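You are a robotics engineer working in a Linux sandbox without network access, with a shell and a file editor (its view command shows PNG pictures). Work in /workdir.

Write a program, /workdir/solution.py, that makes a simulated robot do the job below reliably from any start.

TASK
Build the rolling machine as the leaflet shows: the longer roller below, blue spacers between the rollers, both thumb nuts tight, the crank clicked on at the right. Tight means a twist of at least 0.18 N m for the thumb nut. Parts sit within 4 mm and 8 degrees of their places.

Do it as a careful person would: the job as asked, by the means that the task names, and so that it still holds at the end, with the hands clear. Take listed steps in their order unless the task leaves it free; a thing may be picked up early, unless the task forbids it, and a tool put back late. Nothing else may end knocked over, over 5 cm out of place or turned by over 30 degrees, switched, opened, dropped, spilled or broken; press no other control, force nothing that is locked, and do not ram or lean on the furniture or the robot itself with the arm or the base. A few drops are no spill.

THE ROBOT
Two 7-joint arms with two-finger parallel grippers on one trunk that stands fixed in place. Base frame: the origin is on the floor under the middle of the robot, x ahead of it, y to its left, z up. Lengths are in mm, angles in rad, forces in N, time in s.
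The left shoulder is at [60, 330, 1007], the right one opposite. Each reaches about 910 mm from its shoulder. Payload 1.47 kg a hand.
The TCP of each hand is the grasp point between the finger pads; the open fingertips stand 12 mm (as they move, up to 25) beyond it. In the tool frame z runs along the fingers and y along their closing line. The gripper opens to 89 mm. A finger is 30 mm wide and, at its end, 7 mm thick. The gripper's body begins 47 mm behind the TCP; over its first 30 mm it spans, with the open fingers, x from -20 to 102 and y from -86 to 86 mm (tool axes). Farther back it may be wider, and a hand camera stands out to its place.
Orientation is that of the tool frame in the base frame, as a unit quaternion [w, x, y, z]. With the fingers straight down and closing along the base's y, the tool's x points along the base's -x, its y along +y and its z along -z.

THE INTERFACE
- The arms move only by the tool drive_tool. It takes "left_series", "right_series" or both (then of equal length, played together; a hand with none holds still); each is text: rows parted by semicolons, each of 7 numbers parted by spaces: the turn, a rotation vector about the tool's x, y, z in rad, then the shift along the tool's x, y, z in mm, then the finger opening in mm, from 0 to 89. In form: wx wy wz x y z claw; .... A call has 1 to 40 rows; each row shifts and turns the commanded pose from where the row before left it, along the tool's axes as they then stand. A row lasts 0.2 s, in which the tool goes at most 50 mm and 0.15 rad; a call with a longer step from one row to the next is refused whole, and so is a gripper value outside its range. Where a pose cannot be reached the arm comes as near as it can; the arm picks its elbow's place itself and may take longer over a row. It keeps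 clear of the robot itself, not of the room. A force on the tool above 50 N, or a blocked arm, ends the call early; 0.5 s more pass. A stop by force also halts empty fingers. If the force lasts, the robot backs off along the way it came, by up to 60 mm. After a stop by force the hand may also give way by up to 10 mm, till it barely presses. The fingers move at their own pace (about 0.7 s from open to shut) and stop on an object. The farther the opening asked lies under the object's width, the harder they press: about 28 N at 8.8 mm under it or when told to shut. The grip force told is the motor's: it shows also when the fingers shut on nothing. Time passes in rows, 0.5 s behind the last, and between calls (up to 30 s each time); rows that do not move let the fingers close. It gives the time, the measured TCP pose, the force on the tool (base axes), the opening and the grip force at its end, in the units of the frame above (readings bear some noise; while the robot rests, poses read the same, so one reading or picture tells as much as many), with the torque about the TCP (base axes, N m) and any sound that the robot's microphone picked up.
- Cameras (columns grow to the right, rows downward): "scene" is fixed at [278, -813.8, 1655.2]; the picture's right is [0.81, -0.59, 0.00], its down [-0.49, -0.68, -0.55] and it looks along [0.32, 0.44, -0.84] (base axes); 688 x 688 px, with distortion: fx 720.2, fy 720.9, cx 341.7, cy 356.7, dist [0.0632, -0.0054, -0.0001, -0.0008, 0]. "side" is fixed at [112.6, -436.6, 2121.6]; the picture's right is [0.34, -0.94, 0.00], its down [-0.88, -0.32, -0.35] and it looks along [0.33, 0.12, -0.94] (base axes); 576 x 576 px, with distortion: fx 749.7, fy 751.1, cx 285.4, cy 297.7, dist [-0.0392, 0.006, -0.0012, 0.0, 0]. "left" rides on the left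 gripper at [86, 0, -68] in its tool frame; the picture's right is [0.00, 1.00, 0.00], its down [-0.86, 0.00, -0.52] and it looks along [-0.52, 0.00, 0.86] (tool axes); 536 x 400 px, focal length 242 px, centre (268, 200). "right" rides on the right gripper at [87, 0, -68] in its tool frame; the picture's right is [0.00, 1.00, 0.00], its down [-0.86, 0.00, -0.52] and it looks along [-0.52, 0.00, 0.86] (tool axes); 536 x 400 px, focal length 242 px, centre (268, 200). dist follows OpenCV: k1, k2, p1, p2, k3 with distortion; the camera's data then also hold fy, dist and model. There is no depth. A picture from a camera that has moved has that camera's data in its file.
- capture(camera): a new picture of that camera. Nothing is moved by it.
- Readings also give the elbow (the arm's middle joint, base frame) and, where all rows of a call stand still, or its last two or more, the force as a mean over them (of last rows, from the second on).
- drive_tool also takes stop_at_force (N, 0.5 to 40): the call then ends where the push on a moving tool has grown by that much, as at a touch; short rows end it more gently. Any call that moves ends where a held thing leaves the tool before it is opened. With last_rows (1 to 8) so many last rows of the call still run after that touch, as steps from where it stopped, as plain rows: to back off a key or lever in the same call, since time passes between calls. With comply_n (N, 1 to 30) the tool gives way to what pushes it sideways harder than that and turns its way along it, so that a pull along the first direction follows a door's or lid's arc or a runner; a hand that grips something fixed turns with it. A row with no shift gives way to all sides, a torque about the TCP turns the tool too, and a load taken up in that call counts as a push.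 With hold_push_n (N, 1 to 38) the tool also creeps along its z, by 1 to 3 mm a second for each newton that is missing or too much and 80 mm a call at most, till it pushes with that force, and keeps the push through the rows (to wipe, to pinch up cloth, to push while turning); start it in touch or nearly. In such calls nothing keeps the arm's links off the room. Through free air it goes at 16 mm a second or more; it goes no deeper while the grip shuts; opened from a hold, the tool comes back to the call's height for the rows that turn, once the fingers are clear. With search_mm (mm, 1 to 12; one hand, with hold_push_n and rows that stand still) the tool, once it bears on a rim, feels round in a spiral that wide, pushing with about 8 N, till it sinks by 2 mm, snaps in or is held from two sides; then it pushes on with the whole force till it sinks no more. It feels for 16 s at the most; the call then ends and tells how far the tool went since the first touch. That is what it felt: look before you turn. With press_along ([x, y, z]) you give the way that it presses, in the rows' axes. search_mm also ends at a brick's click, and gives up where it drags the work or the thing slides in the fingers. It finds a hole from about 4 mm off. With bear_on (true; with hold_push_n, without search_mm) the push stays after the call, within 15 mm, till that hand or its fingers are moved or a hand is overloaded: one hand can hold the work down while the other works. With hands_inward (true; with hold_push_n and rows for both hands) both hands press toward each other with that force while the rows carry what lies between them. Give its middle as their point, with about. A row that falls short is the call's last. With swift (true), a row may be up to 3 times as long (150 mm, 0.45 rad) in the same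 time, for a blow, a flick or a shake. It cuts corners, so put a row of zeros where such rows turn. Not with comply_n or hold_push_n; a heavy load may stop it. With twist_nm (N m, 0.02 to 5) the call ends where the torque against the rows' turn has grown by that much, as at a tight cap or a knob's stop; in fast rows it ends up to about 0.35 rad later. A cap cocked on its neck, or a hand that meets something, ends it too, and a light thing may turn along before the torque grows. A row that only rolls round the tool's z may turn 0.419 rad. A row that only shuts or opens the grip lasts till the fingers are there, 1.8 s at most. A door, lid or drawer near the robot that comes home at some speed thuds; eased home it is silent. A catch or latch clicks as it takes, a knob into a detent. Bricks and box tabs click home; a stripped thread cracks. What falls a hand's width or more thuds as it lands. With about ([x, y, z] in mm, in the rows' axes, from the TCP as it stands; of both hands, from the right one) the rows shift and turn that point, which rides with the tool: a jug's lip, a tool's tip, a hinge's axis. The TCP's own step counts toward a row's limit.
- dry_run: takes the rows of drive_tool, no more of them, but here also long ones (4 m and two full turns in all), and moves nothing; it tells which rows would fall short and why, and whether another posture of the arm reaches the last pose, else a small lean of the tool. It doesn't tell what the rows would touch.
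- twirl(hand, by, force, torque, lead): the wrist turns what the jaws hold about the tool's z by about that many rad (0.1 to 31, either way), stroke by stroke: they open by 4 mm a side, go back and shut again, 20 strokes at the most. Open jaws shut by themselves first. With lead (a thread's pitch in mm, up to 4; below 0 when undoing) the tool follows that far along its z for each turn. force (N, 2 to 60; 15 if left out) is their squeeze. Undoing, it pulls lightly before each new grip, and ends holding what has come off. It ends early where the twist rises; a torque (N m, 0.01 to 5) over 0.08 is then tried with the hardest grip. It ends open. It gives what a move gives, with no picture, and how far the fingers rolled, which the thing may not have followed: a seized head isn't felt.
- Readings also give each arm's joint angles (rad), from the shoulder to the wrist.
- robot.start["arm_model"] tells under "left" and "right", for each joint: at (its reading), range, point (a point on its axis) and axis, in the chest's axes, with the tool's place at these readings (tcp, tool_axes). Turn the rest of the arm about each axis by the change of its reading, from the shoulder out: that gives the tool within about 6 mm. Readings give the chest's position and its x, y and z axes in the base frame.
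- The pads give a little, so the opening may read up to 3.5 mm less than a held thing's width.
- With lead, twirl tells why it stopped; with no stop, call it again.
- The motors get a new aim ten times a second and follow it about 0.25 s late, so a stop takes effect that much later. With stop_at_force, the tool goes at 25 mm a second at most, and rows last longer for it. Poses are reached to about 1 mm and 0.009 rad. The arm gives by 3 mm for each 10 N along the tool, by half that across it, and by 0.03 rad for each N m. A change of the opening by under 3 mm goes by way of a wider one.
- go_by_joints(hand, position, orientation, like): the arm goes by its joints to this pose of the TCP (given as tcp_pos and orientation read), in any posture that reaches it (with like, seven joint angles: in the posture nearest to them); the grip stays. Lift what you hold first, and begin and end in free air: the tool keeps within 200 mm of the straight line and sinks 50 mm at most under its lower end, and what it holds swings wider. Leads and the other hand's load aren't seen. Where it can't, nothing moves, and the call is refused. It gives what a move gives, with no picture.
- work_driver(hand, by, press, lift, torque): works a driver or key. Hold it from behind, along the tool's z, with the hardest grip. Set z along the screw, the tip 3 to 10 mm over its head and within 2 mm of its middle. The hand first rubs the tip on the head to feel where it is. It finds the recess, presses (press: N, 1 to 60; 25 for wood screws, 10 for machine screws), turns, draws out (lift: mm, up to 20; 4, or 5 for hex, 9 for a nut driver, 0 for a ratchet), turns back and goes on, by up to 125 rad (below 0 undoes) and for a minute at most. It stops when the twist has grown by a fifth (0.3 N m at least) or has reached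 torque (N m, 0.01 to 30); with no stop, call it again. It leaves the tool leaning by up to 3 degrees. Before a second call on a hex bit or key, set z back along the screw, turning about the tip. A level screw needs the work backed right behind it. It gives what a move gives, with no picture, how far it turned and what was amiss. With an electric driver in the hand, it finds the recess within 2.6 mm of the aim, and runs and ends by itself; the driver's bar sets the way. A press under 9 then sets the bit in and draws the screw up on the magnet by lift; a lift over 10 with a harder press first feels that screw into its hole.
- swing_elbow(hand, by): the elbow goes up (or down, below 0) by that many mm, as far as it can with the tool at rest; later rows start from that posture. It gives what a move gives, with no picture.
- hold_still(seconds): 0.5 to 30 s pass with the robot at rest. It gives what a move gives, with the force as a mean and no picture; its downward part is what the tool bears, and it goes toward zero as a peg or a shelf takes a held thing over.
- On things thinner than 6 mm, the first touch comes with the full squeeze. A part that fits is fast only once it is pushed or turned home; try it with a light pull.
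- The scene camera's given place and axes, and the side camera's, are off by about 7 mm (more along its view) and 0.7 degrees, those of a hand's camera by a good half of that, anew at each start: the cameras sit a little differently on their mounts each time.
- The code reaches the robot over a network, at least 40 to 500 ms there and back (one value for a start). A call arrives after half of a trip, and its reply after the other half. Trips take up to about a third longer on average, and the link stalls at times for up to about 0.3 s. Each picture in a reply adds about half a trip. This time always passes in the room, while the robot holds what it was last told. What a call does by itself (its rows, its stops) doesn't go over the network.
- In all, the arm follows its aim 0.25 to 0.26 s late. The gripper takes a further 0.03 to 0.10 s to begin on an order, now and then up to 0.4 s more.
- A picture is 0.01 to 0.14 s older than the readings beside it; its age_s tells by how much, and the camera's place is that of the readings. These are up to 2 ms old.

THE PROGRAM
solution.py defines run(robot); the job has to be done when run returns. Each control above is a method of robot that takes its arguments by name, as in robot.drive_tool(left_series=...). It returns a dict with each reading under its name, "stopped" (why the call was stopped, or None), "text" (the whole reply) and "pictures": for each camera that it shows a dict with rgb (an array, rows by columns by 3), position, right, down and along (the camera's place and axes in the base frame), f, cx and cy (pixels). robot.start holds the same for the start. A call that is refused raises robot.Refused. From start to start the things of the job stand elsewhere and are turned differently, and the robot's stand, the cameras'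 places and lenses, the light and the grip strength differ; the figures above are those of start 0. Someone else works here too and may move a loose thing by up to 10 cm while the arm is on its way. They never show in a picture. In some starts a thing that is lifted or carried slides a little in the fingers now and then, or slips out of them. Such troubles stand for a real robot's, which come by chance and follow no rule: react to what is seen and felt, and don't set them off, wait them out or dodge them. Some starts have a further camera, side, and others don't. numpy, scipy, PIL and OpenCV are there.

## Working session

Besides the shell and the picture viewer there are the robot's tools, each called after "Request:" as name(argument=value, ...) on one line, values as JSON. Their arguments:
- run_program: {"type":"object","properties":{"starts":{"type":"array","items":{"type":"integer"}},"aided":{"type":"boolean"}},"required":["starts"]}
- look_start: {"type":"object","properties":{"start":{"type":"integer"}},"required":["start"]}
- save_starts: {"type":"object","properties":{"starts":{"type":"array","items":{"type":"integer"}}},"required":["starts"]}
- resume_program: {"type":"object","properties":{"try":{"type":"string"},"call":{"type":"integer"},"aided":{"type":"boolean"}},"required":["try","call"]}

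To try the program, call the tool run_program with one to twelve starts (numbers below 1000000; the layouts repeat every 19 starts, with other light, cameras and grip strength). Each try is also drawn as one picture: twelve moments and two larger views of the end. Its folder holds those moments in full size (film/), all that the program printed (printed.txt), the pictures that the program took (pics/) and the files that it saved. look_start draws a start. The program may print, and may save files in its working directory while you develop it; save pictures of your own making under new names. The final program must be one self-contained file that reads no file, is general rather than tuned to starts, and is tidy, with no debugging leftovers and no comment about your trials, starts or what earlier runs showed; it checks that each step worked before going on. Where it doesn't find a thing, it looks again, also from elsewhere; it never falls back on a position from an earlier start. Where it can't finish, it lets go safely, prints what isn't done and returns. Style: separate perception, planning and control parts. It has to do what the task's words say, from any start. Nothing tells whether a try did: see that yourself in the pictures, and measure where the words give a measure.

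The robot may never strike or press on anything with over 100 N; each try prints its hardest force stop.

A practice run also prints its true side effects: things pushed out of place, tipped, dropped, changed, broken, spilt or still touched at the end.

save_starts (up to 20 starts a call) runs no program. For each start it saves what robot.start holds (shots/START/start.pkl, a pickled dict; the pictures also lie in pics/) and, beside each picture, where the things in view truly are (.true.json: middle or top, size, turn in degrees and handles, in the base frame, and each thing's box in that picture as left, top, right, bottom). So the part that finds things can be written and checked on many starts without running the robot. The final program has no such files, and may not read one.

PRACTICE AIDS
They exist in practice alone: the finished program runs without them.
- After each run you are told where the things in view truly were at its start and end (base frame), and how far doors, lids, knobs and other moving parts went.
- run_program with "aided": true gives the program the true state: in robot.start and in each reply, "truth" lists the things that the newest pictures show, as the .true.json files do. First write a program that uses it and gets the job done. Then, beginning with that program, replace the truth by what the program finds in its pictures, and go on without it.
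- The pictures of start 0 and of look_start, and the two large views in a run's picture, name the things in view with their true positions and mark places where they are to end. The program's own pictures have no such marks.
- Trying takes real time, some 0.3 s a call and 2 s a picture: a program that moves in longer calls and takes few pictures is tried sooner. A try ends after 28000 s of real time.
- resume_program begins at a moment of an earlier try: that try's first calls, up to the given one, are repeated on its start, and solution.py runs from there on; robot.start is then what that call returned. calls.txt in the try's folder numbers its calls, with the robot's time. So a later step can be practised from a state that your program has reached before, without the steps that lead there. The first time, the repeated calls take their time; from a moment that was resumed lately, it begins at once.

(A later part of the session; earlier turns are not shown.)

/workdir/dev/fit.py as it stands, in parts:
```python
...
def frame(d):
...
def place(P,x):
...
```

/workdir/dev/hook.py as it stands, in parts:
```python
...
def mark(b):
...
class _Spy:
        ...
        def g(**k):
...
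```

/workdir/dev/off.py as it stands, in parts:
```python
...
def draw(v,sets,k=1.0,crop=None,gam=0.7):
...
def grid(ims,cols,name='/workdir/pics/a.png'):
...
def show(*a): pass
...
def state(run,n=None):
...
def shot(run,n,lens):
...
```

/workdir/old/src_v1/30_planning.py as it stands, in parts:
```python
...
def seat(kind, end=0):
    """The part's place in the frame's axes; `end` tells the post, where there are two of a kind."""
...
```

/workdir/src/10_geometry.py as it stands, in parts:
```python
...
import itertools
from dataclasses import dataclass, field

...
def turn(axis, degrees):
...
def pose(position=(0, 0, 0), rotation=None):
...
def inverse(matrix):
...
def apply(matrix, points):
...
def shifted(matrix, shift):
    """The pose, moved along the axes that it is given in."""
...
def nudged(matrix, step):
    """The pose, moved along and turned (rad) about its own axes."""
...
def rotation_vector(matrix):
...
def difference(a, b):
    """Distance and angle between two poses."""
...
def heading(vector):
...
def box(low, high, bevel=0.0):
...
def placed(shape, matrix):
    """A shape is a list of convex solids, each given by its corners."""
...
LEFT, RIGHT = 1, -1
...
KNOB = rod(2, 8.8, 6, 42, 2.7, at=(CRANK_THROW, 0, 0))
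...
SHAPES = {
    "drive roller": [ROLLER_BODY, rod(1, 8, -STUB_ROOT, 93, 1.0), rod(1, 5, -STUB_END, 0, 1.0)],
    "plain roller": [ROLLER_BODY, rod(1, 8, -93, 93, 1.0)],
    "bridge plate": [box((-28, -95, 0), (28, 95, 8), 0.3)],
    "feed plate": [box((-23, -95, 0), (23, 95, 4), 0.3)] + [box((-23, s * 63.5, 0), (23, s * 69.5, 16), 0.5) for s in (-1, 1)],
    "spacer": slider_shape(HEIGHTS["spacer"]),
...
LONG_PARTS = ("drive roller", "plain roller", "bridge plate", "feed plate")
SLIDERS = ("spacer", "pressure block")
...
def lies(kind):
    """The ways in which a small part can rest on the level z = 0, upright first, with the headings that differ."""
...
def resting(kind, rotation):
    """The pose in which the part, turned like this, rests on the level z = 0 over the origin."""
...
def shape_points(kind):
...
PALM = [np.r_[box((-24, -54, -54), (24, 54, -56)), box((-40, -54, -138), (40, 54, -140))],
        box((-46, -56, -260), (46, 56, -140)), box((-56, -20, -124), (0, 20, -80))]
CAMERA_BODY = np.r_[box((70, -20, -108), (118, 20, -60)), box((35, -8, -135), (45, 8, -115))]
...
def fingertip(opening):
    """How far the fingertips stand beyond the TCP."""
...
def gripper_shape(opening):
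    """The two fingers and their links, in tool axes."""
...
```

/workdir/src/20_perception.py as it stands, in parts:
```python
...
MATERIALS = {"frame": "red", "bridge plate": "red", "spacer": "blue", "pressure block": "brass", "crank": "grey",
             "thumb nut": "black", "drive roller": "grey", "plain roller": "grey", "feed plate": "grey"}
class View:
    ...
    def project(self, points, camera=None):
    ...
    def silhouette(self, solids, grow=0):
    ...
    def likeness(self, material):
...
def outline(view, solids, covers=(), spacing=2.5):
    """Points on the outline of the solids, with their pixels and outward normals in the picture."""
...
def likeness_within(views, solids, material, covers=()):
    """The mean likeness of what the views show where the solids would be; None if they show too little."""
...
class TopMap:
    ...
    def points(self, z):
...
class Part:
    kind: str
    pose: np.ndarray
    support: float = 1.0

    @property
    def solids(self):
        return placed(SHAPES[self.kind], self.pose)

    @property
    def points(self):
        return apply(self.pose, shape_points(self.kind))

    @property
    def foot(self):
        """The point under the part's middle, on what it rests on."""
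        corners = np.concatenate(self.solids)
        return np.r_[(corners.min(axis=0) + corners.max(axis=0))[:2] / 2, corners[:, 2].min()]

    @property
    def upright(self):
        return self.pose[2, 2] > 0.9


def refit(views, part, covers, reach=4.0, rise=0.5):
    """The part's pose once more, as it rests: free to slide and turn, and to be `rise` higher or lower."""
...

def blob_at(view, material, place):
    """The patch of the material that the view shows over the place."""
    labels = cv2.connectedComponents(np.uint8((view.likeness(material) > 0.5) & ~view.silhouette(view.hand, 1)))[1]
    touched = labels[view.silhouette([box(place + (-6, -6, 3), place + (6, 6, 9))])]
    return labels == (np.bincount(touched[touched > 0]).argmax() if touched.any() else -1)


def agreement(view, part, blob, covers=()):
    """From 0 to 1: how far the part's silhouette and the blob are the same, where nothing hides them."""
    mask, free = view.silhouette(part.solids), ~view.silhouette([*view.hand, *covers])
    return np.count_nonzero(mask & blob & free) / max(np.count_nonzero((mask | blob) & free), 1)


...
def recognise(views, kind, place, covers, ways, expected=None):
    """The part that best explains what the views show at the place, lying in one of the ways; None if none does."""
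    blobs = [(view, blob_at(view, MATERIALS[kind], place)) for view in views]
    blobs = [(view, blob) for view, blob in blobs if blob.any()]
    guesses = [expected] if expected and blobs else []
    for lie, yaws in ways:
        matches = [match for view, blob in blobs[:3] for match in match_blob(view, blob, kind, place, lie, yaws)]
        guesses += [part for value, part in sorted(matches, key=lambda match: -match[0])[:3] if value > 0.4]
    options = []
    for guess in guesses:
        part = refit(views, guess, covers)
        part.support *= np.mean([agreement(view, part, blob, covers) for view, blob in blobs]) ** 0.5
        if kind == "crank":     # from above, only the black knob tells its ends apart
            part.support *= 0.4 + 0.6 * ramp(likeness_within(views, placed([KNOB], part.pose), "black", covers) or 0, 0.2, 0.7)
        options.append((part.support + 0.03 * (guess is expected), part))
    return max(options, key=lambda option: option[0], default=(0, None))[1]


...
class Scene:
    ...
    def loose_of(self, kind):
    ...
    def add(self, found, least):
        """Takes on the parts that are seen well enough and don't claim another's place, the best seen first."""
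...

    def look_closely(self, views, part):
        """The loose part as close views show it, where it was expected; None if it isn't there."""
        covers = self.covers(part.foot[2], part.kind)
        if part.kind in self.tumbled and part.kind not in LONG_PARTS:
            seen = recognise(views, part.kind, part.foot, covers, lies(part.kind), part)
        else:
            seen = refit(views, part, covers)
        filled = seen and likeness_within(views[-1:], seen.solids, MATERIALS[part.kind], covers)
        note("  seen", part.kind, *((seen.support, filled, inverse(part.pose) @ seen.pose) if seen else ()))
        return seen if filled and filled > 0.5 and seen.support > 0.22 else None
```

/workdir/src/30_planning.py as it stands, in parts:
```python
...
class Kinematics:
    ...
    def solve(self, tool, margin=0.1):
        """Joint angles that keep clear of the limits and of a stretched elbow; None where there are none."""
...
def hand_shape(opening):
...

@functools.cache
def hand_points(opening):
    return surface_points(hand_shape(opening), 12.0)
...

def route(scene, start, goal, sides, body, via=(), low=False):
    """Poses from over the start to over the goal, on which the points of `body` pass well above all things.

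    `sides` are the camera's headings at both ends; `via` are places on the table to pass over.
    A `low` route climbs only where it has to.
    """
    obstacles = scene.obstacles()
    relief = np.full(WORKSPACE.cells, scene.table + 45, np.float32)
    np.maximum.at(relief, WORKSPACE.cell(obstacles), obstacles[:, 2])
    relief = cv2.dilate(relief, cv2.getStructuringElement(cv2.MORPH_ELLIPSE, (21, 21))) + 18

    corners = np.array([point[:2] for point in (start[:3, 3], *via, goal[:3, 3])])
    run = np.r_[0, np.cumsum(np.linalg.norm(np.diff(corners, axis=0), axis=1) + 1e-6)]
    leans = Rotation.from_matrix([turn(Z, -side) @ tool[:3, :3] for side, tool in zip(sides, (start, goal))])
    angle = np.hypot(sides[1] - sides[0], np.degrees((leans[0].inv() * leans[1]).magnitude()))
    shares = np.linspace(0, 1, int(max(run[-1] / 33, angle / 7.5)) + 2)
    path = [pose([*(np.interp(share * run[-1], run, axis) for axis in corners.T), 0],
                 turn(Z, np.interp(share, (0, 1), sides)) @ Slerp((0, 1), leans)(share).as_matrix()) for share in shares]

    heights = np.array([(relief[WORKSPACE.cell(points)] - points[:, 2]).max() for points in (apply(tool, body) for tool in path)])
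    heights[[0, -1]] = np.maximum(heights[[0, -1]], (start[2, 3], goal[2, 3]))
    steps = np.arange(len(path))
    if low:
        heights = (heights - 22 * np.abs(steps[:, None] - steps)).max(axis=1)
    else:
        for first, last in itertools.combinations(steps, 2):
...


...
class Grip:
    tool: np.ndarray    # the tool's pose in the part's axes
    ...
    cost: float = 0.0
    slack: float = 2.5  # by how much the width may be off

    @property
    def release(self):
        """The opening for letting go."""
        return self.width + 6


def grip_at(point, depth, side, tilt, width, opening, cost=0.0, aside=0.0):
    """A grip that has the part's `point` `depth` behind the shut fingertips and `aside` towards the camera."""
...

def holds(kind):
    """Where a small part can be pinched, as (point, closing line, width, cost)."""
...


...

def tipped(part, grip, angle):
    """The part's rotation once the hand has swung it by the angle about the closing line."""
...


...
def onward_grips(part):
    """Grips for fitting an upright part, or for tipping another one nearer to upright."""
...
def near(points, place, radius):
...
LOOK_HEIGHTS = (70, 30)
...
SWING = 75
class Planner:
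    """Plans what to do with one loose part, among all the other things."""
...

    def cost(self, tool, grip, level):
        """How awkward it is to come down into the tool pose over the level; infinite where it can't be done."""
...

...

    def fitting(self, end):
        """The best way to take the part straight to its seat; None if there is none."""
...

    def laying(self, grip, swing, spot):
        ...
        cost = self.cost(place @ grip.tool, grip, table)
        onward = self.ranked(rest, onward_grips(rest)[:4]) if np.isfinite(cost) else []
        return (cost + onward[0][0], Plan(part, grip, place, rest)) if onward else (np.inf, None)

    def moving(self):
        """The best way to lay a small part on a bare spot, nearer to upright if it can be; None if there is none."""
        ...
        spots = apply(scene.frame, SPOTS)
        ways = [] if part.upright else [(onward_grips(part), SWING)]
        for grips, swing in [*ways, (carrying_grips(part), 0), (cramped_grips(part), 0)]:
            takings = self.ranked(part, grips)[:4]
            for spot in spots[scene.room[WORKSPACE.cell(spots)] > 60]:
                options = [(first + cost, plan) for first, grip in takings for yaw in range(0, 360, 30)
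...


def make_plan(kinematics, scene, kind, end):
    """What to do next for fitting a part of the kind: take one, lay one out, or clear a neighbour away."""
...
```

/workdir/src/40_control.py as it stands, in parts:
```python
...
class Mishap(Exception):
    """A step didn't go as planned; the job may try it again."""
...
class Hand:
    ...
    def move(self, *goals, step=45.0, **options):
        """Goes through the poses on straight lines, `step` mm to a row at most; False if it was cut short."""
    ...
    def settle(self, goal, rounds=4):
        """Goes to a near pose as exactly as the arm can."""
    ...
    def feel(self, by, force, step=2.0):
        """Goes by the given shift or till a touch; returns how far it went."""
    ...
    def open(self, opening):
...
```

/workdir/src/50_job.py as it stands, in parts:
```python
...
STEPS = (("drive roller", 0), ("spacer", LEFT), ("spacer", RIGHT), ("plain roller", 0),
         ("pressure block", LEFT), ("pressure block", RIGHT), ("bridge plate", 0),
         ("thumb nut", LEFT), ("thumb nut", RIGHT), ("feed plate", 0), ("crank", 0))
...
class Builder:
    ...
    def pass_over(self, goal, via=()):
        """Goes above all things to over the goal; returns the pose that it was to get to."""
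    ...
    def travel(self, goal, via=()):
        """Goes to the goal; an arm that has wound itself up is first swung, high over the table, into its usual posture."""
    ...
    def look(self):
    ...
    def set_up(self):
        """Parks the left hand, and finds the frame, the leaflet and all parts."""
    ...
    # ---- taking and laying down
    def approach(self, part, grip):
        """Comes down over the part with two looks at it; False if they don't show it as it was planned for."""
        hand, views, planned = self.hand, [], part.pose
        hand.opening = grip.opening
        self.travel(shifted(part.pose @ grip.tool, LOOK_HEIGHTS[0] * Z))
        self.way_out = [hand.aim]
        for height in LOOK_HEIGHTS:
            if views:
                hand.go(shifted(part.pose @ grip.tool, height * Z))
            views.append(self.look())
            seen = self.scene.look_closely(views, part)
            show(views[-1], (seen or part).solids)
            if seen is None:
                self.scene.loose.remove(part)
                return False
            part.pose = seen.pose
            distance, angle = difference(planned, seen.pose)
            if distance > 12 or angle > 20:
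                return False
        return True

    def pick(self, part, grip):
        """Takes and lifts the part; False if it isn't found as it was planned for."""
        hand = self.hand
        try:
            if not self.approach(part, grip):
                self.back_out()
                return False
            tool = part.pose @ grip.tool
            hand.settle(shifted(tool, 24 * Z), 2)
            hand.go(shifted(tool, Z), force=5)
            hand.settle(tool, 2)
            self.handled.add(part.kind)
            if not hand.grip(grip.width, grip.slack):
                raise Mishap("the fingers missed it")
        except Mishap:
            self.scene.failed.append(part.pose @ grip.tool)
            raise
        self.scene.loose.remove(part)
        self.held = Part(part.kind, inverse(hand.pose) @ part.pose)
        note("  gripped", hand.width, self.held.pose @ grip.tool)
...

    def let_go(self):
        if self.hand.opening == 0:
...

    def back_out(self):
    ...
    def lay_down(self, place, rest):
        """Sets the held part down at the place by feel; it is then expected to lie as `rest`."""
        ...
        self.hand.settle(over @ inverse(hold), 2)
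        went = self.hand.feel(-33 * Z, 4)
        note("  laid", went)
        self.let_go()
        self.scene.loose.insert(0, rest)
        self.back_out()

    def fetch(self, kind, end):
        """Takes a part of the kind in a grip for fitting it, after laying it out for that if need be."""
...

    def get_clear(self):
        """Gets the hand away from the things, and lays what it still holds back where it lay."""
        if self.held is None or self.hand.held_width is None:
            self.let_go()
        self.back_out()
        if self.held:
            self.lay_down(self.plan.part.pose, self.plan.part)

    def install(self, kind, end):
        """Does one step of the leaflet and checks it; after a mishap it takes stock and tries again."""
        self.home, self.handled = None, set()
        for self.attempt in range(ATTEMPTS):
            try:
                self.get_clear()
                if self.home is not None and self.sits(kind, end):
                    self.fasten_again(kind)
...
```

```bash
cd /workdir; sed -n '/STEP (pressure block -1/,$p' runs/015_start28/log.txt | grep -E "SHOT|seen|SHOW|MISHAP|gripped|survey" | awk '/SHOT/{s=$NF;next} /SHOW/{print "   show",$2;next} {print "[shot " s "] " $0}' | cut -c1-120 | paste -s | cut -c1-2600; cat > dev/t46.py <<'E'
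exec(open('/workdir/dev/off.py').read())
def P(p,r): return pose(p,Rotation.from_rotvec(np.radians(r)).as_matrix())
S=state('015_start28'); sc=S['scene']; lens=S['lens']
a=Part('pressure block',P((472.8,-200.4,746.5),(51.7,91.4,91.4))); b=Part('pressure block',P((484.4,-201.5,751.5),(-92.9,50.3,92.9)))
ims=[]
for n in map(int,sys.argv[1:]):
    v=shot('015_start28',n,lens); print([(t['centre'],t['size'],t['yaw']) for t in v.truth if 'pressure' in t['name']])
    ims.append(draw(v,[(a.solids,[]),(b.solids,[])],6,(v.project(a.foot+(0,0,8)),45)))
grid(ims,3)
E
python3 dev/t46.py 36 37 38 41 42 43
```

```text
[shot 35]   seen pressure block 0.95 0.87 <[ 0.3 -0.  -0.1] [0.  0.  0.5]>	   show 20	[shot 36]   seen pressure block 0.98 0.93 <[-0.   0.1 -0.2] [ 0.   0.  -0.7]>	   show 21	[shot 36]   gripped 14.10 <[-0.4 -0.1  0.1] [ 0.1 -0.   0.1]>	[shot 36] MISHAP pressure block -1 it slipped out of the fingers	   show 22	[shot 44] survey ((pressure block <[ 472.8 -200.4  746.5] [51.7 91.4 91.4]> 0.69))	[shot 45]   seen pressure block 0.62 0.91 <[-6.9  5.   9.4] [-70.8  70.8 -68.3]>	   show 23	[shot 46]   seen pressure block 0.61 0.95 <[ 0.  -0.2  0.6] [ 1.3  0.  -0. ]>	   show 24	[shot 46] MISHAP pressure block -1 the hand met something	   show 25	[shot 54] survey ((pressure block <[ 473.2 -200.2  746.3] [50.5 92.7 92.7]> 0.66))	[shot 55]   seen pressure block 0.75 0.72 <[-10.2   5.    8.5] [-68.7  68.7 -69.7]>	   show 26	[shot 56]   seen pressure block 0.60 0.95 <[-0.1 -0.4 -0. ] [-2.1  0.   0. ]>	   show 27	[shot 56] MISHAP pressure block -1 the hand met something	   show 28	[shot 64] survey ((pressure block <[ 473.  -200.8  746.5] [50.2 93.  93. ]> 0.55))	[shot 65]   seen pressure block 0.73 0.89 <[-9.8  5.   8.7] [-68.3  68.3 -69.9]>	   show 29	[shot 66]   seen pressure block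 0.57 0.96 <[-0.  -1.6  0.3] [-2.5  0.   0. ]>	   show 30	[shot 66] MISHAP pressure block -1 the hand met something	   show 31	[shot 74] survey ((pressure block <[ 472.6 -200.2  746.5] [51.1 92.1 92.1]> 0.68))	[shot 75]   seen pressure block 0.67 0.92 <[-7.1  5.   9.4] [-70.5  70.5 -68.5]>	   show 32	[shot 76]   seen pressure block 0.73 0.97 <[-0.   0.  -2.8] [ 1.4  0.  -0. ]>	   show 33	[shot 77]   seen pressure block 0.64 0.98 <[-0.1 -0.2  2.9] [-0.4  0.   0. ]>	   show 34	[shot 77]   gripped 23.90 <[-0.  -0.1  0.5] [-0.1  0.1 -0.1]>	[shot 77] MISHAP pressure block -1 the hand met something	[shot 77] MISHAP pressure block -1 the hand met something	[shot 77] MISHAP pressure block -1 the hand met something	[shot 77] MISHAP pressure block -1 the hand met something
[([560.0, -167.0, 856.0], [14.0, 24.0, 18.0], -90.0), ([404.0, -154.0, 749.0], [14.0, 24.0, 18.0], -112.0)]
[([560.0, -167.0, 856.0], [14.0, 24.0, 18.0], -90.0), ([481.0, -196.0, 747.0], [14.0, 24.0, 18.0], 13.0)]
[([560.0, -167.0, 856.0], [14.0, 24.0, 18.0], -90.0), ([481.0, -196.0, 747.0], [14.0, 24.0, 18.0], 13.0)]
[([560.0, -167.0, 856.0], [14.0, 24.0, 18.0], -90.0), ([481.0, -196.0, 747.0], [14.0, 24.0, 18.0], 13.0)]
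[([560.0, -167.0, 856.0], [14.0, 24.0, 18.0], -90.0), ([481.0, -196.0, 747.0], [14.0, 24.0, 18.0], 13.0)]
[([560.0, -167.0, 856.0], [14.0, 24.0, 18.0], -90.0), ([481.0, -196.0, 747.0], [14.0, 24.0, 18.0], 13.0)]
```

View /workdir/pics/a.png

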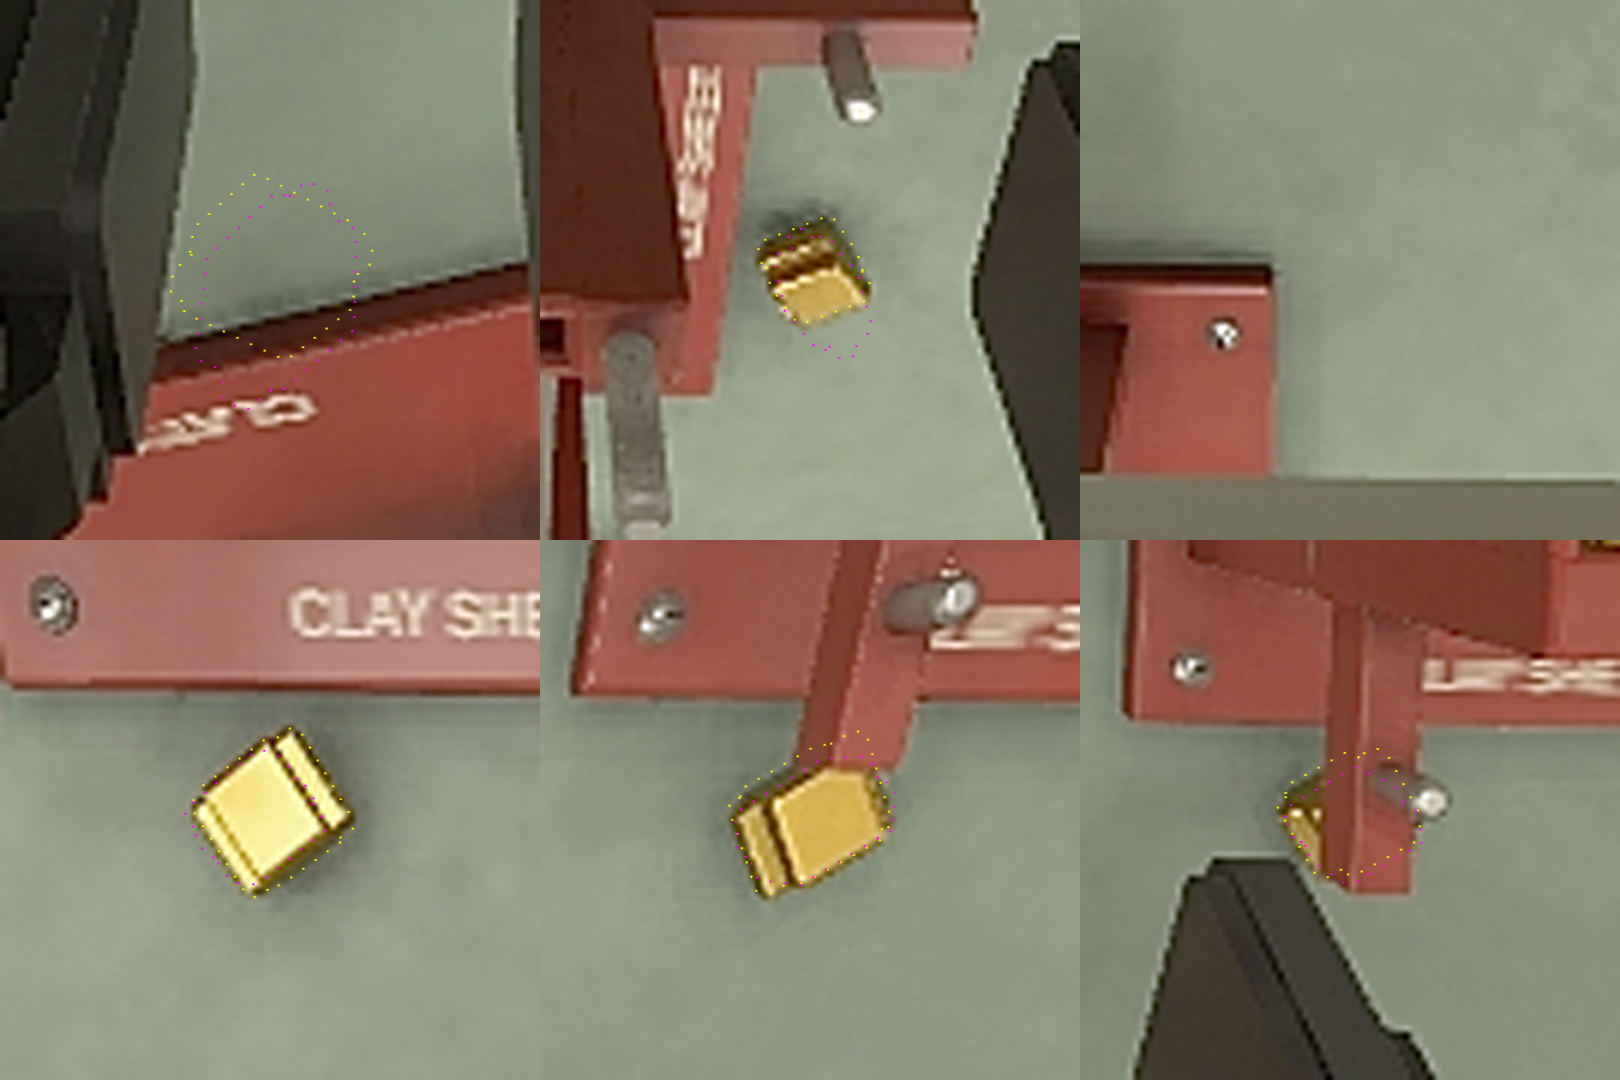

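```bash
cd /workdir; rm -rf src_v3; cp -r src src_v3; python3 - <<'E'
def sub(f,a,b):
    s=open(f).read(); assert s.count(a)==1,(f,a,s.count(a)); open(f,'w').write(s.replace(a,b))
def between(f,a,b,new):
    s=open(f).read(); i=s.index(a); k=s.index(b,i); open(f,'w').write(s[:i]+new+s[k:])
p='src/30_planning.py'
between(p,'@functools.cache\ndef hand_faces','def route(','''def swept(solids, way):
    """The faces of the room that each solid passes through on a straight way."""
    return [ConvexHull(np.r_[solid, solid + way]).equations for solid in solids]


def least_gap(hulls, points):
    return min(((points @ faces[:, :3].T + faces[:, 3]).max(axis=1).min() for faces in hulls if len(points)), default=25.0)


@functools.cache
def hand_hulls(opening, way):
    return swept(hand_shape(opening), way)


def clearance(tool, opening, obstacles, way=(0, 0, 0)):
    """The least gap between the hand and the obstacles' points, as it goes along the way."""
    local, way = apply(inverse(tool), obstacles), np.round(way @ tool[:3, :3])
    local = local[np.all(np.abs(local - (30, 0, -110) - way / 2) < (100, 110, 170) + np.abs(way) / 2, axis=1)]
    return least_gap(hand_hulls(round(opening), tuple(way)), local)


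''')
sub(p,'''    slack: float = 2.5  # by how much the width may be off
''','''    slack: float = 2.5  # by how much the width may be off
    slanted: bool = False   # whether the hand comes and goes along its fingers, and not from straight above

    def back(self, tool):
        """The direction in which the hand leaves from the tool pose."""
        return -tool[:3, 2] if self.slanted else Z
''')
between(p,'def holds(kind)','def tipped(','''def pinch(part, handle, side, tilt, room, shift=(0, 0, 0)):
    """A grip on a handle of the resting part, with the fingers just clear of what it rests on.

    The fingers open by `room` more than it is wide; `shift` is along the camera's heading and up.
    """
    axes = turn(Z, side)
    corners = apply(part.pose, handle) @ axes
    low, high = corners.min(axis=0), corners.max(axis=0)
    point, width = axes @ (low + high) / 2, high[1] - low[1]
    aside, lean = -tilt / 5, np.radians(abs(tilt))
    depth = min((point[2] - part.foot[2] - 2 - (15.5 - abs(aside)) * np.sin(lean)) / np.cos(lean), 7)
    tool = grip_at(point + axes @ shift, depth, side, tilt, width, 0, aside=aside).tool
    grip = Grip(inverse(part.pose) @ tool, width, width + room, slack=max(7, width - 13))
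    on_pad = apply(inverse(tool), point)
    holds = abs(on_pad[0]) < 16 and on_pad[2] < fingertip(width) + 2
    return grip if holds and clearance(grip.tool, grip.opening, shape_points(part.kind)) > 2 else None


def handles(kind):
    """The corners of those pieces of a small part that can be pinched, each with a cost."""
    if kind == "crank":
        return [(SHAPES[kind][0], 0), (np.maximum(KNOB, (0, -99, 14)), 1.5)]
    return [(np.concatenate(SHAPES[kind]), 0)]


def square_side(part):
    """A heading along one of the part's level axes."""
    return heading(part.pose[:, np.abs(part.pose[2, :3]).argmin()])


def carrying_grips(part, tilts=(0, 15, -15, 30, 45)):
    """Grips that meet a small part squarely, and will do for laying it somewhere else."""
    sides = square_side(part) + np.arange(0, 360, 30 if part.kind not in SLIDERS and abs(part.pose[2, 2]) > 0.9 else 90)
    grips = []
    for (handle, cost), side, tilt in itertools.product(handles(part.kind), sides, tilts):
        grip = pinch(part, handle, side, tilt, 16) or pinch(part, handle, side, tilt, 10)
        if grip:
            grips.append(replace(grip, cost=cost + abs(tilt - tilts[0]) / 15))
    return grips


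def cramped_grips(part):
    """Grips for carrying a small part out of a tight place: askew, off centre, opened less, or from the side."""
    shifts = [(along, 0, up) for along in (0, 5, -5, 10, -10) for up in (0, 6)]
    grips = []
    for (handle, cost), askew, tilt, shift in itertools.product(handles(part.kind), np.arange(0, 360, 22.5), (0, 20, -20, 40, 58), shifts):
        grip = pinch(part, handle, square_side(part) + askew, tilt, 10, shift)
        if grip:
            grips.append(replace(grip, cost=cost + (askew % 90 > 0) + abs(tilt) / 40 + np.linalg.norm(shift) / 6, slanted=tilt > 0))
    return grips


''')
between(p,'    def cost(self','    def fitting(self','''    def cost(self, tool, grip, level, back=Z):
        """How awkward it is to come into the tool pose over the level from `back`; infinite where it can't be done."""
        fingers, body = (np.concatenate(placed(shape, tool))[:, 2].min() - level
                         for shape in (gripper_shape(grip.width), [*PALM, CAMERA_BODY]))
        if fingers < 0 or body < 8:
            return np.inf
        way, obstacles, gap = LOOK_HEIGHTS[0] * back, near(self.obstacles, tool[:3, 3], 300), 12
        for start, opening, leg in ((tool, grip.width, 0 * Z), (tool, grip.opening, way), (shifted(tool, way), grip.opening, 120 * Z)):
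            gap = min(gap, clearance(start, opening, obstacles, leg) + (0 if leg.any() else 1))
            if gap < 1.5:
                return np.inf
        postures = [self.kinematics.solve(each) for each in (tool, shifted(tool, way))]
        if any(angles is None for angles in postures):
            return np.inf
        failures = sum(max(difference(tool, failed)) < 12 for failed in self.scene.failed)
        return grip.cost + 0.3 * abs(postures[0][6]) + 0.5 * abs(postures[0][4]) + (12 - gap) / 4 + 5 * failures

    def snags(self, part, back):
        """Whether the part would meet something as it is drawn out that way and then lifted."""
        way = LOOK_HEIGHTS[0] * back
        hulls = swept(part.solids, way) + swept(placed(part.solids, pose(way)), 120 * Z)
        obstacles = near(self.obstacles, part.foot, 130)
        return least_gap(hulls, obstacles[obstacles[:, 2] > part.foot[2] + 12]) < -0.5

    def ranked(self, part, grips, enough=24):
        """Grips in which the part can be taken, as (cost, grip), the best first."""
        level = min(part.foot[2], self.scene.table + 8) if part.kind in LONG_PARTS else part.foot[2]
        options = []
        for grip in sorted(grips, key=lambda grip: grip.cost):
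            tool = part.pose @ grip.tool
            cost = self.cost(tool, grip, level, grip.back(tool))
            if np.isfinite(cost) and (part.kind in LONG_PARTS or not self.snags(part, grip.back(tool))):
                options.append((cost, grip))
            if len(options) == enough:
                break
        return sorted(options, key=lambda option: option[0])

''')
sub(p,'''        onward = self.ranked(rest, onward_grips(rest)[:4]) if np.isfinite(cost) else []''','''        onward = self.ranked(rest, onward_grips(rest), 2) if np.isfinite(cost) else []''')
sub(p,'''        ways = [] if part.upright else [(onward_grips(part), SWING)]
        for grips, swing in [*ways, (carrying_grips(part), 0), (cramped_grips(part), 0)]:
            takings = self.ranked(part, grips)[:4]
''','''        ways = [] if part.upright else [(onward_grips, SWING)]
        for grips, swing in [*ways, (carrying_grips, 0), (cramped_grips, 0)]:
            takings = self.ranked(part, grips(part))[:4]
''')
sub('src/10_geometry.py','from dataclasses import dataclass, field','from dataclasses import dataclass, field, replace')
E
cat > dev/t47.py <<'E'
exec(open('/workdir/dev/off.py').read())
import collections,multiprocessing as mp
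def job(a):
    run,kind,seed=a
    rng=np.random.default_rng(seed)
    fs=sorted(glob.glob(f'/workdir/runs/{run}/state*.pkl'))
    step={'spacer':2,'pressure block':5,'thumb nut':8,'crank':10}[kind]
    S=state(run,int(fs[step][-7:-4])); sc=S['scene']; K=S['kinematics']
    sc.loose=[p for p in sc.loose if p.kind!=kind]; ob=sc.obstacles()
    while True:
        li=rng.integers(3); xy=rng.uniform((-130,-190),(90,150))
        if kind=='crank' and xy[1]>-60: continue
        p=Part(kind,sc.frame@pose((*xy,0),turn(Z,rng.uniform(0,360)))@lies(kind)[li][0])
        loc=apply(inverse(sc.frame),p.points); on=(loc[:,0]>-60)&(loc[:,0]<54.8)&(abs(loc[:,1])<100)
        if on.mean()>0.7: p.pose=shifted(p.pose,7*Z)
        elif on.any(): continue
        o=ob[ob[:,2]>p.foot[2]+3]
        if KDTree(o).query(p.points)[0].min()>3 and not (abs(xy[0])<26 and abs(abs(xy[1])-83)<8): break
    sc.loose.append(p)
    t=time.time(); pl=make_plan(K,sc,kind,RIGHT if kind!='crank' else 0); t=time.time()-t
    k='none' if pl is None else 'fit' if pl.rest is None else 'neigh' if pl.part is not p else 'tip' if abs(pl.rest.pose[2,2]-p.pose[2,2])>0.3 else 'slant' if pl.grip.slanted else 'move'
    return kind,li,xy.round(),bool(on.any()),k,round(t,1)
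runs=['014_start16','014_start19','014_start23','014_start22']
A=[(runs[i%4],k,i+int(sys.argv[2])) for k in ('spacer','pressure block','thumb nut','crank') for i in range(int(sys.argv[1]))]
with mp.Pool(4) as P: R=P.map(job,A,1)
for r in R:
    if r[4]=='none': print(r)
print(collections.Counter((r[0],r[4]) for r in R)); print('time',np.percentile([r[5] for r in R],[50,90,100]))
E
nproc; export OMP_NUM_THREADS=1 OPENBLAS_NUM_THREADS=1; time python3 dev/t47.py 24 0
```

```text
2
Still running in the background as job /tmp/bash_jobs.1000/dc828f80ac6a (pid 6384).
```

```bash
J=/tmp/bash_jobs.1000/dc828f80ac6a; cat $J/rc 2>/dev/null; cat $J/stdout $J/stderr; ps aux | grep t47 | head
```

```text
0
2
('spacer', np.int64(0), array([ 2., 58.]), True, 'none', 34.4)
('spacer', np.int64(2), array([  4., -62.]), True, 'none', 49.8)
('spacer', np.int64(2), array([ 28., 121.]), False, 'none', 51.8)
('spacer', np.int64(0), array([ 3., 51.]), True, 'none', 41.2)
('pressure block', np.int64(0), array([ 2., 58.]), True, 'none', 56.9)
('pressure block', np.int64(2), array([  4., -62.]), True, 'none', 62.0)
('pressure block', np.int64(0), array([ 3., 51.]), True, 'none', 61.1)
('thumb nut', np.int64(0), array([ 2., 58.]), True, 'none', 56.0)
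('thumb nut', np.int64(0), array([ 3., 51.]), True, 'none', 56.8)
Counter({('crank', 'move'): 13, ('pressure block', 'tip'): 10, ('thumb nut', 'move'): 10, ('spacer', 'move'): 8, ('crank', 'tip'): 8, ('spacer', 'tip'): 7, ('pressure block', 'move'): 7, ('thumb nut', 'tip'): 7, ('spacer', 'slant'): 5, ('thumb nut', 'slant'): 5, ('spacer', 'none'): 4, ('pressure block', 'slant'): 4, ('pressure block', 'none'): 3, ('thumb nut', 'none'): 2, ('crank', 'slant'): 2, ('crank', 'fit'): 1})
time [ 21.95  62.65 104.  ]

real	11m51.438s
user	23m6.914s
sys	0m8.162s
agent     6422  0.0  0.0   4320  2636 ?        S    01:38   0:00 grep t47
```

```bash
cd /workdir; cat > dev/t48.py <<'E'
exec(open('/workdir/dev/off.py').read())
import cProfile,pstats
def P(p,r): return pose(p,Rotation.from_rotvec(np.radians(r)).as_matrix())
def go():
  for run,kind,pp in (('015_start32','crank',P((546.6,-448.6,751.5),(-74.3,-62.8,66.6))),('015_start30','pressure block',P((429.3,-372.2,740),(0,0,41.1))),('015_start28','pressure block',P((472.8,-200.4,746.5),(51.7,91.4,91.4))),('015_start33','crank',P((543.9,-435,751.7),(-78.8,49.9,-45.7)))):
    S=state(run); sc=S['scene']; K=S['kinematics']
    part=Part(kind,pp); sc.loose=[p for p in sc.loose if p.kind!=kind]+[part]
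    t=time.time(); pl=make_plan(K,sc,kind,RIGHT if kind!='crank' else 0); t=time.time()-t
    T=part.pose@pl.grip.tool; g=pl.grip
    print(run,round(t,1),T[:3,3],T[:3,2],round(g.width,1),round(g.opening,1),g.cost,g.slanted,round(clearance(T,g.opening,sc.obstacles(part),70*g.back(T)),1),pl.rest.pose[:3,3],pl.rest.pose[2,:3])
cProfile.run('go()','/tmp/prof'); pstats.Stats('/tmp/prof').sort_stats('cumtime').print_stats(18)
E
OMP_NUM_THREADS=1 python3 dev/t48.py | cut -c1-170 | grep -v '^$'
```

```text
015_start32 13.0 [ 537.66 -447.56  769.5 ] [ 0.  0. -1.] 18.0 34.0 0.0 False 25.0 [ 555.59 -522.33  751.43] [-0.05 -1.    0.  ]
015_start30 22.3 [ 423.21 -377.52  771.08] [ 0.48  0.42 -0.77] 13.8 23.8 1.0 True 4.0 [ 439.24 -549.74  740.54] [0. 0. 1.]
015_start28 3.8 [ 469.91 -202.13  768.59] [ 0.7   0.42 -0.57] 23.8 39.8 0.0 False 3.5 [ 488.93 -498.71  739.86] [-0. -0.  1.]
015_start33 14.0 [ 587.09 -461.63  770.76] [ 0.23  0.12 -0.97] 17.6 33.6 2.5 False 3.4 [ 593.29 -581.97  751.44] [-0.05 -1.    0.  ]
Tue Dec 22 01:39:57 2026    /tmp/prof
         6076872 function calls (6076500 primitive calls) in 53.349 seconds
   Ordered by: cumulative time
   List reduced from 327 to 18 due to restriction <18>
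   ncalls  tottime  percall  cumtime  percall filename:lineno(function)
        1    0.000    0.000   53.375   53.375 {built-in method builtins.exec}
        1    0.000    0.000   53.375   53.375 <string>:1(<module>)
        1    0.001    0.001   53.374   53.374 /workdir/dev/t48.py:4(go)
        4    0.000    0.000   53.163   13.291 /workdir/src/30_planning.py:357(make_plan)
        5    0.000    0.000   51.876   10.375 {built-in method builtins.next}
        8    0.000    0.000   51.876    6.484 /workdir/src/30_planning.py:365(<genexpr>)
        4    0.005    0.001   51.789   12.947 /workdir/src/30_planning.py:340(moving)
      923    0.100    0.000   37.541    0.041 /workdir/src/30_planning.py:273(cost)
      162    0.036    0.000   35.486    0.219 /workdir/src/30_planning.py:297(ranked)
      240    0.023    0.000   30.167    0.126 /workdir/src/30_planning.py:327(laying)
     4940    2.626    0.001   25.182    0.005 /workdir/src/30_planning.py:81(clearance)
    10412    0.118    0.000   21.733    0.002 {built-in method builtins.min}
     5200    0.038    0.000   21.732    0.004 /workdir/src/30_planning.py:72(least_gap)
    58244   10.572    0.000   21.584    0.000 /workdir/src/30_planning.py:73(<genexpr>)
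      954    1.234    0.001   15.320    0.016 /workdir/src/30_planning.py:40(solve)
   221442   14.070    0.000   14.070    0.000 {method 'reduce' of 'numpy.ufunc' objects}
    79217    0.170    0.000   10.771    0.000 {method 'max' of 'numpy.ndarray' objects}
```

```bash
cd /workdir; python3 - <<'E'
def sub(f,a,b):
    s=open(f).read(); assert s.count(a)==1,(f,a,s.count(a)); open(f,'w').write(s.replace(a,b))
def between(f,a,b,new):
    s=open(f).read(); i=s.index(a); k=s.index(b,i) if b else len(s); open(f,'w').write(s[:i]+new+s[k:])
p='src/30_planning.py'; j='src/50_job.py'; v='src/20_perception.py'
sub(p,'return [ConvexHull(np.r_[solid, solid + way]).equations for solid in solids]','return [np.unique(ConvexHull(np.r_[solid, solid + way]).equations.round(4), axis=0) for solid in solids]')
sub(p,'(points @ faces[:, :3].T + faces[:, 3]).max(axis=1).min()','(faces[:, :3] @ points.T + faces[:, 3:]).max(axis=0).min()')
between(v,'    def look_closely(self',None,'''    def look_closely(self, views, part):
        """The loose part as close views show it, where it was expected; None if it isn't there."""
        covers, view = self.covers(part.foot[2], part.kind), views[-1]
        seen = refit(views, part, covers)
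        if part.kind not in LONG_PARTS and part.support == 0 and seen.support < 0.6:
            lie = resting(part.kind, part.pose[:3, :3])
            seen = recognise(views, part.kind, part.foot, covers, [(lie, range(0, 360, 15))], part) or seen
        filled = likeness_within([view], seen.solids, MATERIALS[part.kind], covers)
        note("  seen", part.kind, seen.support, filled, inverse(part.pose) @ seen.pose)
        if filled is not None and filled < 0.5:
            return None
        if len(outline(view, part.solids, [*view.hand, *covers])[0]) < 20:     # too much of it is hidden to tell
            return part
        return seen if seen.support > 0.22 else None


''')
sub(v,'''    support: float = 1.0

    @property
    def solids''','''    support: float = 0.0    # how well the pictures have borne the pose out

    @property
    def solids''')
between(v,'def blob_at(','def agreement(','''def blob_at(view, material, solids):
    """The patches of the material that the view shows in the solids' place."""
    labels = cv2.connectedComponents(np.uint8((view.likeness(material) > 0.5) & ~view.silhouette(view.hand, 1)))[1]
    counts = np.bincount(labels[view.silhouette(solids)], minlength=2)[1:]
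    return np.isin(labels, 1 + np.flatnonzero(counts > 0.3 * counts.max()))


''')
sub(v,'''    blobs = [(view, blob_at(view, MATERIALS[kind], place)) for view in views]
''','''    core = expected.solids if expected else [box(place + (-6, -6, 3), place + (6, 6, 9))]
    blobs = [(view, blob_at(view, MATERIALS[kind], core)) for view in views]
''')
sub(v,'part.support + 0.03 * (guess is expected)','part.support + 0.05 * (guess is expected)')

between(j,'    def approach(self','    def let_go(self','''    def approach(self, part, grip):
        """Comes to the part with two looks at it; False if they don't show it as it was planned for."""
        hand, views, planned = self.hand, [], part.pose
        back = grip.back(planned @ grip.tool)
        hand.opening = grip.opening
        self.travel(shifted(planned @ grip.tool, LOOK_HEIGHTS[0] * back))
        self.way_out = [hand.aim]
        for height in LOOK_HEIGHTS:
            if views:
                hand.go(shifted(part.pose @ grip.tool, height * back))
            views.append(self.look())
            seen = self.scene.look_closely(views, part)
            show(views[-1], (seen or part).solids)
            if seen is None:
                self.scene.loose.remove(part)
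                return False
            part.pose, part.support = seen.pose, seen.support
            distance, angle = difference(planned, seen.pose)
            if distance > 12 or angle > 20:
                return False
        return True

    def pick(self, part, grip):
        """Takes and lifts the part; False if it isn't found as it was planned for."""
        hand = self.hand
        try:
            if not self.approach(part, grip):
                self.back_out()
                return False
            tool = part.pose @ grip.tool
            back = grip.back(tool)
            hand.settle(shifted(tool, 24 * back), 2)
            hand.go(shifted(tool, back), force=5)
            hand.settle(tool, 2)
            self.handled.add(part.kind)
            if not hand.grip(grip.width, grip.slack):
                raise Mishap("the fingers missed it")
            self.scene.loose.remove(part)
            self.held = Part(part.kind, inverse(hand.pose) @ part.pose)
            note("  gripped", hand.width, self.held.pose @ grip.tool)
            hand.go(shifted(hand.aim, (LOOK_HEIGHTS[0] if grip.slanted else 25) * back), force=12)
        except Mishap:
            self.scene.failed.append(part.pose @ grip.tool)
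            raise
        self.way_out = []
        return True

''')
sub(j,'''        went = self.hand.feel(-33 * Z, 4)
        note("  laid", went)
''','''        went = self.hand.feel(-33 * Z, 4)
        if went < 20:       # the arm's own jolt may have passed for a touch
            went += self.hand.feel((went - 33) * Z, 6)
        note("  laid", went)
''')
between(j,'    def get_clear(self','    def install(self','''    def get_clear(self):
        """Gets the hand away from the things, and lays down what it still holds; a hand that is caught lets go."""
        hand, plan = self.hand, self.plan
        try:
            if self.held is None or hand.held_width is None:
                self.let_go()
            self.back_out()
            if self.held:
                self.lay_down(*((plan.target, plan.rest) if plan.rest else (plan.part.pose, plan.part)))
        except Mishap:
            self.let_go()
            self.way_out = self.way_out or [hand.pose @ pose(-30 * Z)]
            raise

''')
E
cat > dev/scatter.py <<'E'

# ---- development only: lets the small parts fall near the frame, to practise finding and taking them again ----
def _scatter(self, kinds):
    rng = np.random.default_rng(int(abs(self.scene.frame[0, 3]) * 1000) % 100000)
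    for kind in kinds:
        try:
            self.fetch(kind, RIGHT if kind != 'crank' else 0) if kind != 'crank' else None
            if kind == 'crank':
                self.plan = Planner(self.kinematics, self.scene, self.scene.loose_of(kind)[0]).moving()
                self.pick(self.plan.part, self.plan.grip)
            xy = rng.uniform((-130, -200), (-20, 80)) if kind != 'crank' else rng.uniform((-60, -210), (20, -130))
            goal = pose(apply(self.scene.frame, (*xy, rng.uniform(95, 150))), self.hand.pose[:3, :3])
            self.pass_over(goal)
            self.hand.opening, self.hand.held_width, self.held = self.hand.width + 12, None, None
            a = rng.uniform(0, 6.28)
            self.hand.move(nudged(shifted(self.hand.aim, (14 * np.cos(a), 14 * np.sin(a), 10)), np.r_[0, 0, 0, rng.normal(0, 0.1, 3)]), step=10)
            note('SCATTERED', kind, xy, self.hand.pose[2, 3])
        except Mishap as m:
            note('scatter mishap', m)
            self.get_clear()
        self.scene.tumbled.add(kind)
def _build(self):
    self.set_up()
    for kind, end in STEPS:
        if (kind, end) == ('pressure block', LEFT):
            _scatter(self, ['pressure block', 'pressure block', 'thumb nut', 'thumb nut'])
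        if kind == 'crank':
            _scatter(self, ['crank'])
        mark(self)
        note("STEP", (kind, end))
        try:
            self.install(kind, end)
        except Impasse as e:
            print('IMPASSE', e); note('IMPASSE', e)
        self.scene.built.append(Part(kind, self.scene.frame @ seat(kind, end)))
        self.done.append((kind, end))
Builder.build = _build
E
cat > dev/t49.py <<'E'
exec(open('/workdir/dev/off.py').read())
def P(p,r): return pose(p,Rotation.from_rotvec(np.radians(r)).as_matrix())
def note(*a): print('    ',a[1],round(a[2],2),a[3] and round(a[3],2),a[4][:3,3],np.degrees(rotation_vector(a[4])))
for run,kind,pp,ns,sup in (('015_start33','crank',P((543.9,-435,751.7),(-78.8,49.9,-45.7)),(79,),0.5),('015_start28','pressure block',P((472.8,-200.4,746.5),(51.7,91.4,91.4)),(45,),0.6),
   ('013_start17','crank',P((573.3,-540.9,740.4),(0,0,-29.8)),(80,81),0),('013_start17','crank',P((595.8,-578.9,751.5),(-83.9,-41.1,46.9)),(78,79),0),('015_start28','pressure block',P((472.8,-200.4,746.5),(51.7,91.4,91.4)),(46,),0)):
    S=state(run); sc=S['scene']; part=Part(kind,pp,sup); vs=[]
    for n in ns:
        vs.append(shot(run,n,S['lens'])); r=sc.look_closely(vs,part); print(run,n,r is not None)
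        if r: part.pose,part.support=r.pose,r.support
E
OMP_NUM_THREADS=1 python3 dev/t49.py; grep -n "blob_at\|Part(" src/*.py | cut -c1-150
```

```text
     crank 0.74 0.92 [0.24 0.13 1.08] [ 0.02  0.39 -0.  ]
015_start33 79 True
     pressure block 0.55 0.76 [ 0.62 -0.1   2.08] [-0.    1.43  0.  ]
015_start28 45 True
     crank 0.62 0.91 [ 1.23 -5.79 -0.22] [0.   0.   2.46]
013_start17 80 True
     crank 0.68 0.91 [ 0.61  0.01 -0.83] [0.   0.   0.42]
013_start17 81 True
     crank 0.79 0.9 [ 1.68  0.17 -1.79] [ 0.05  0.77 -0.  ]
013_start17 78 True
     crank 0.78 0.93 [ 0.31  0.79 -0.44] [-0.04 -0.55  0.  ]
013_start17 79 True
     pressure block 0.68 0.83 [ 0.77 -0.11 -0.08] [ 0.   -0.94 -0.  ]
015_start28 46 True
src/20_perception.py:349:    return Part(part.kind, fit.pose @ inverse(foot) @ part.pose, fit.support if fit.points > 15 else 0.0)
src/20_perception.py:373:    return max((Part(kind, roller.pose @ pose((0, shift, 0), turn(Z, yaw))) for shift in range(-24, 25, 2)
src/20_perception.py:388:        part = Part(sought, pose((x, y, 0), turn(Z, yaw)) @ rest)
src/20_perception.py:404:def blob_at(view, material, solids):
src/20_perception.py:421:        part = Part(kind, pose(place, turn(Z, yaw)) @ lie)
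src/20_perception.py:429:    blobs = [(view, blob_at(view, MATERIALS[kind], core)) for view in views]
src/30_planning.py:330:        rest = Part(part.kind, spot @ resting(part.kind, toppled(part, grip) if swing else part.pose[:3, :3]))
src/50_job.py:177:            self.held = Part(part.kind, inverse(hand.pose) @ part.pose)
src/50_job.py:416:            self.scene.built.append(Part(kind, self.scene.frame @ seat(kind, end)))
```

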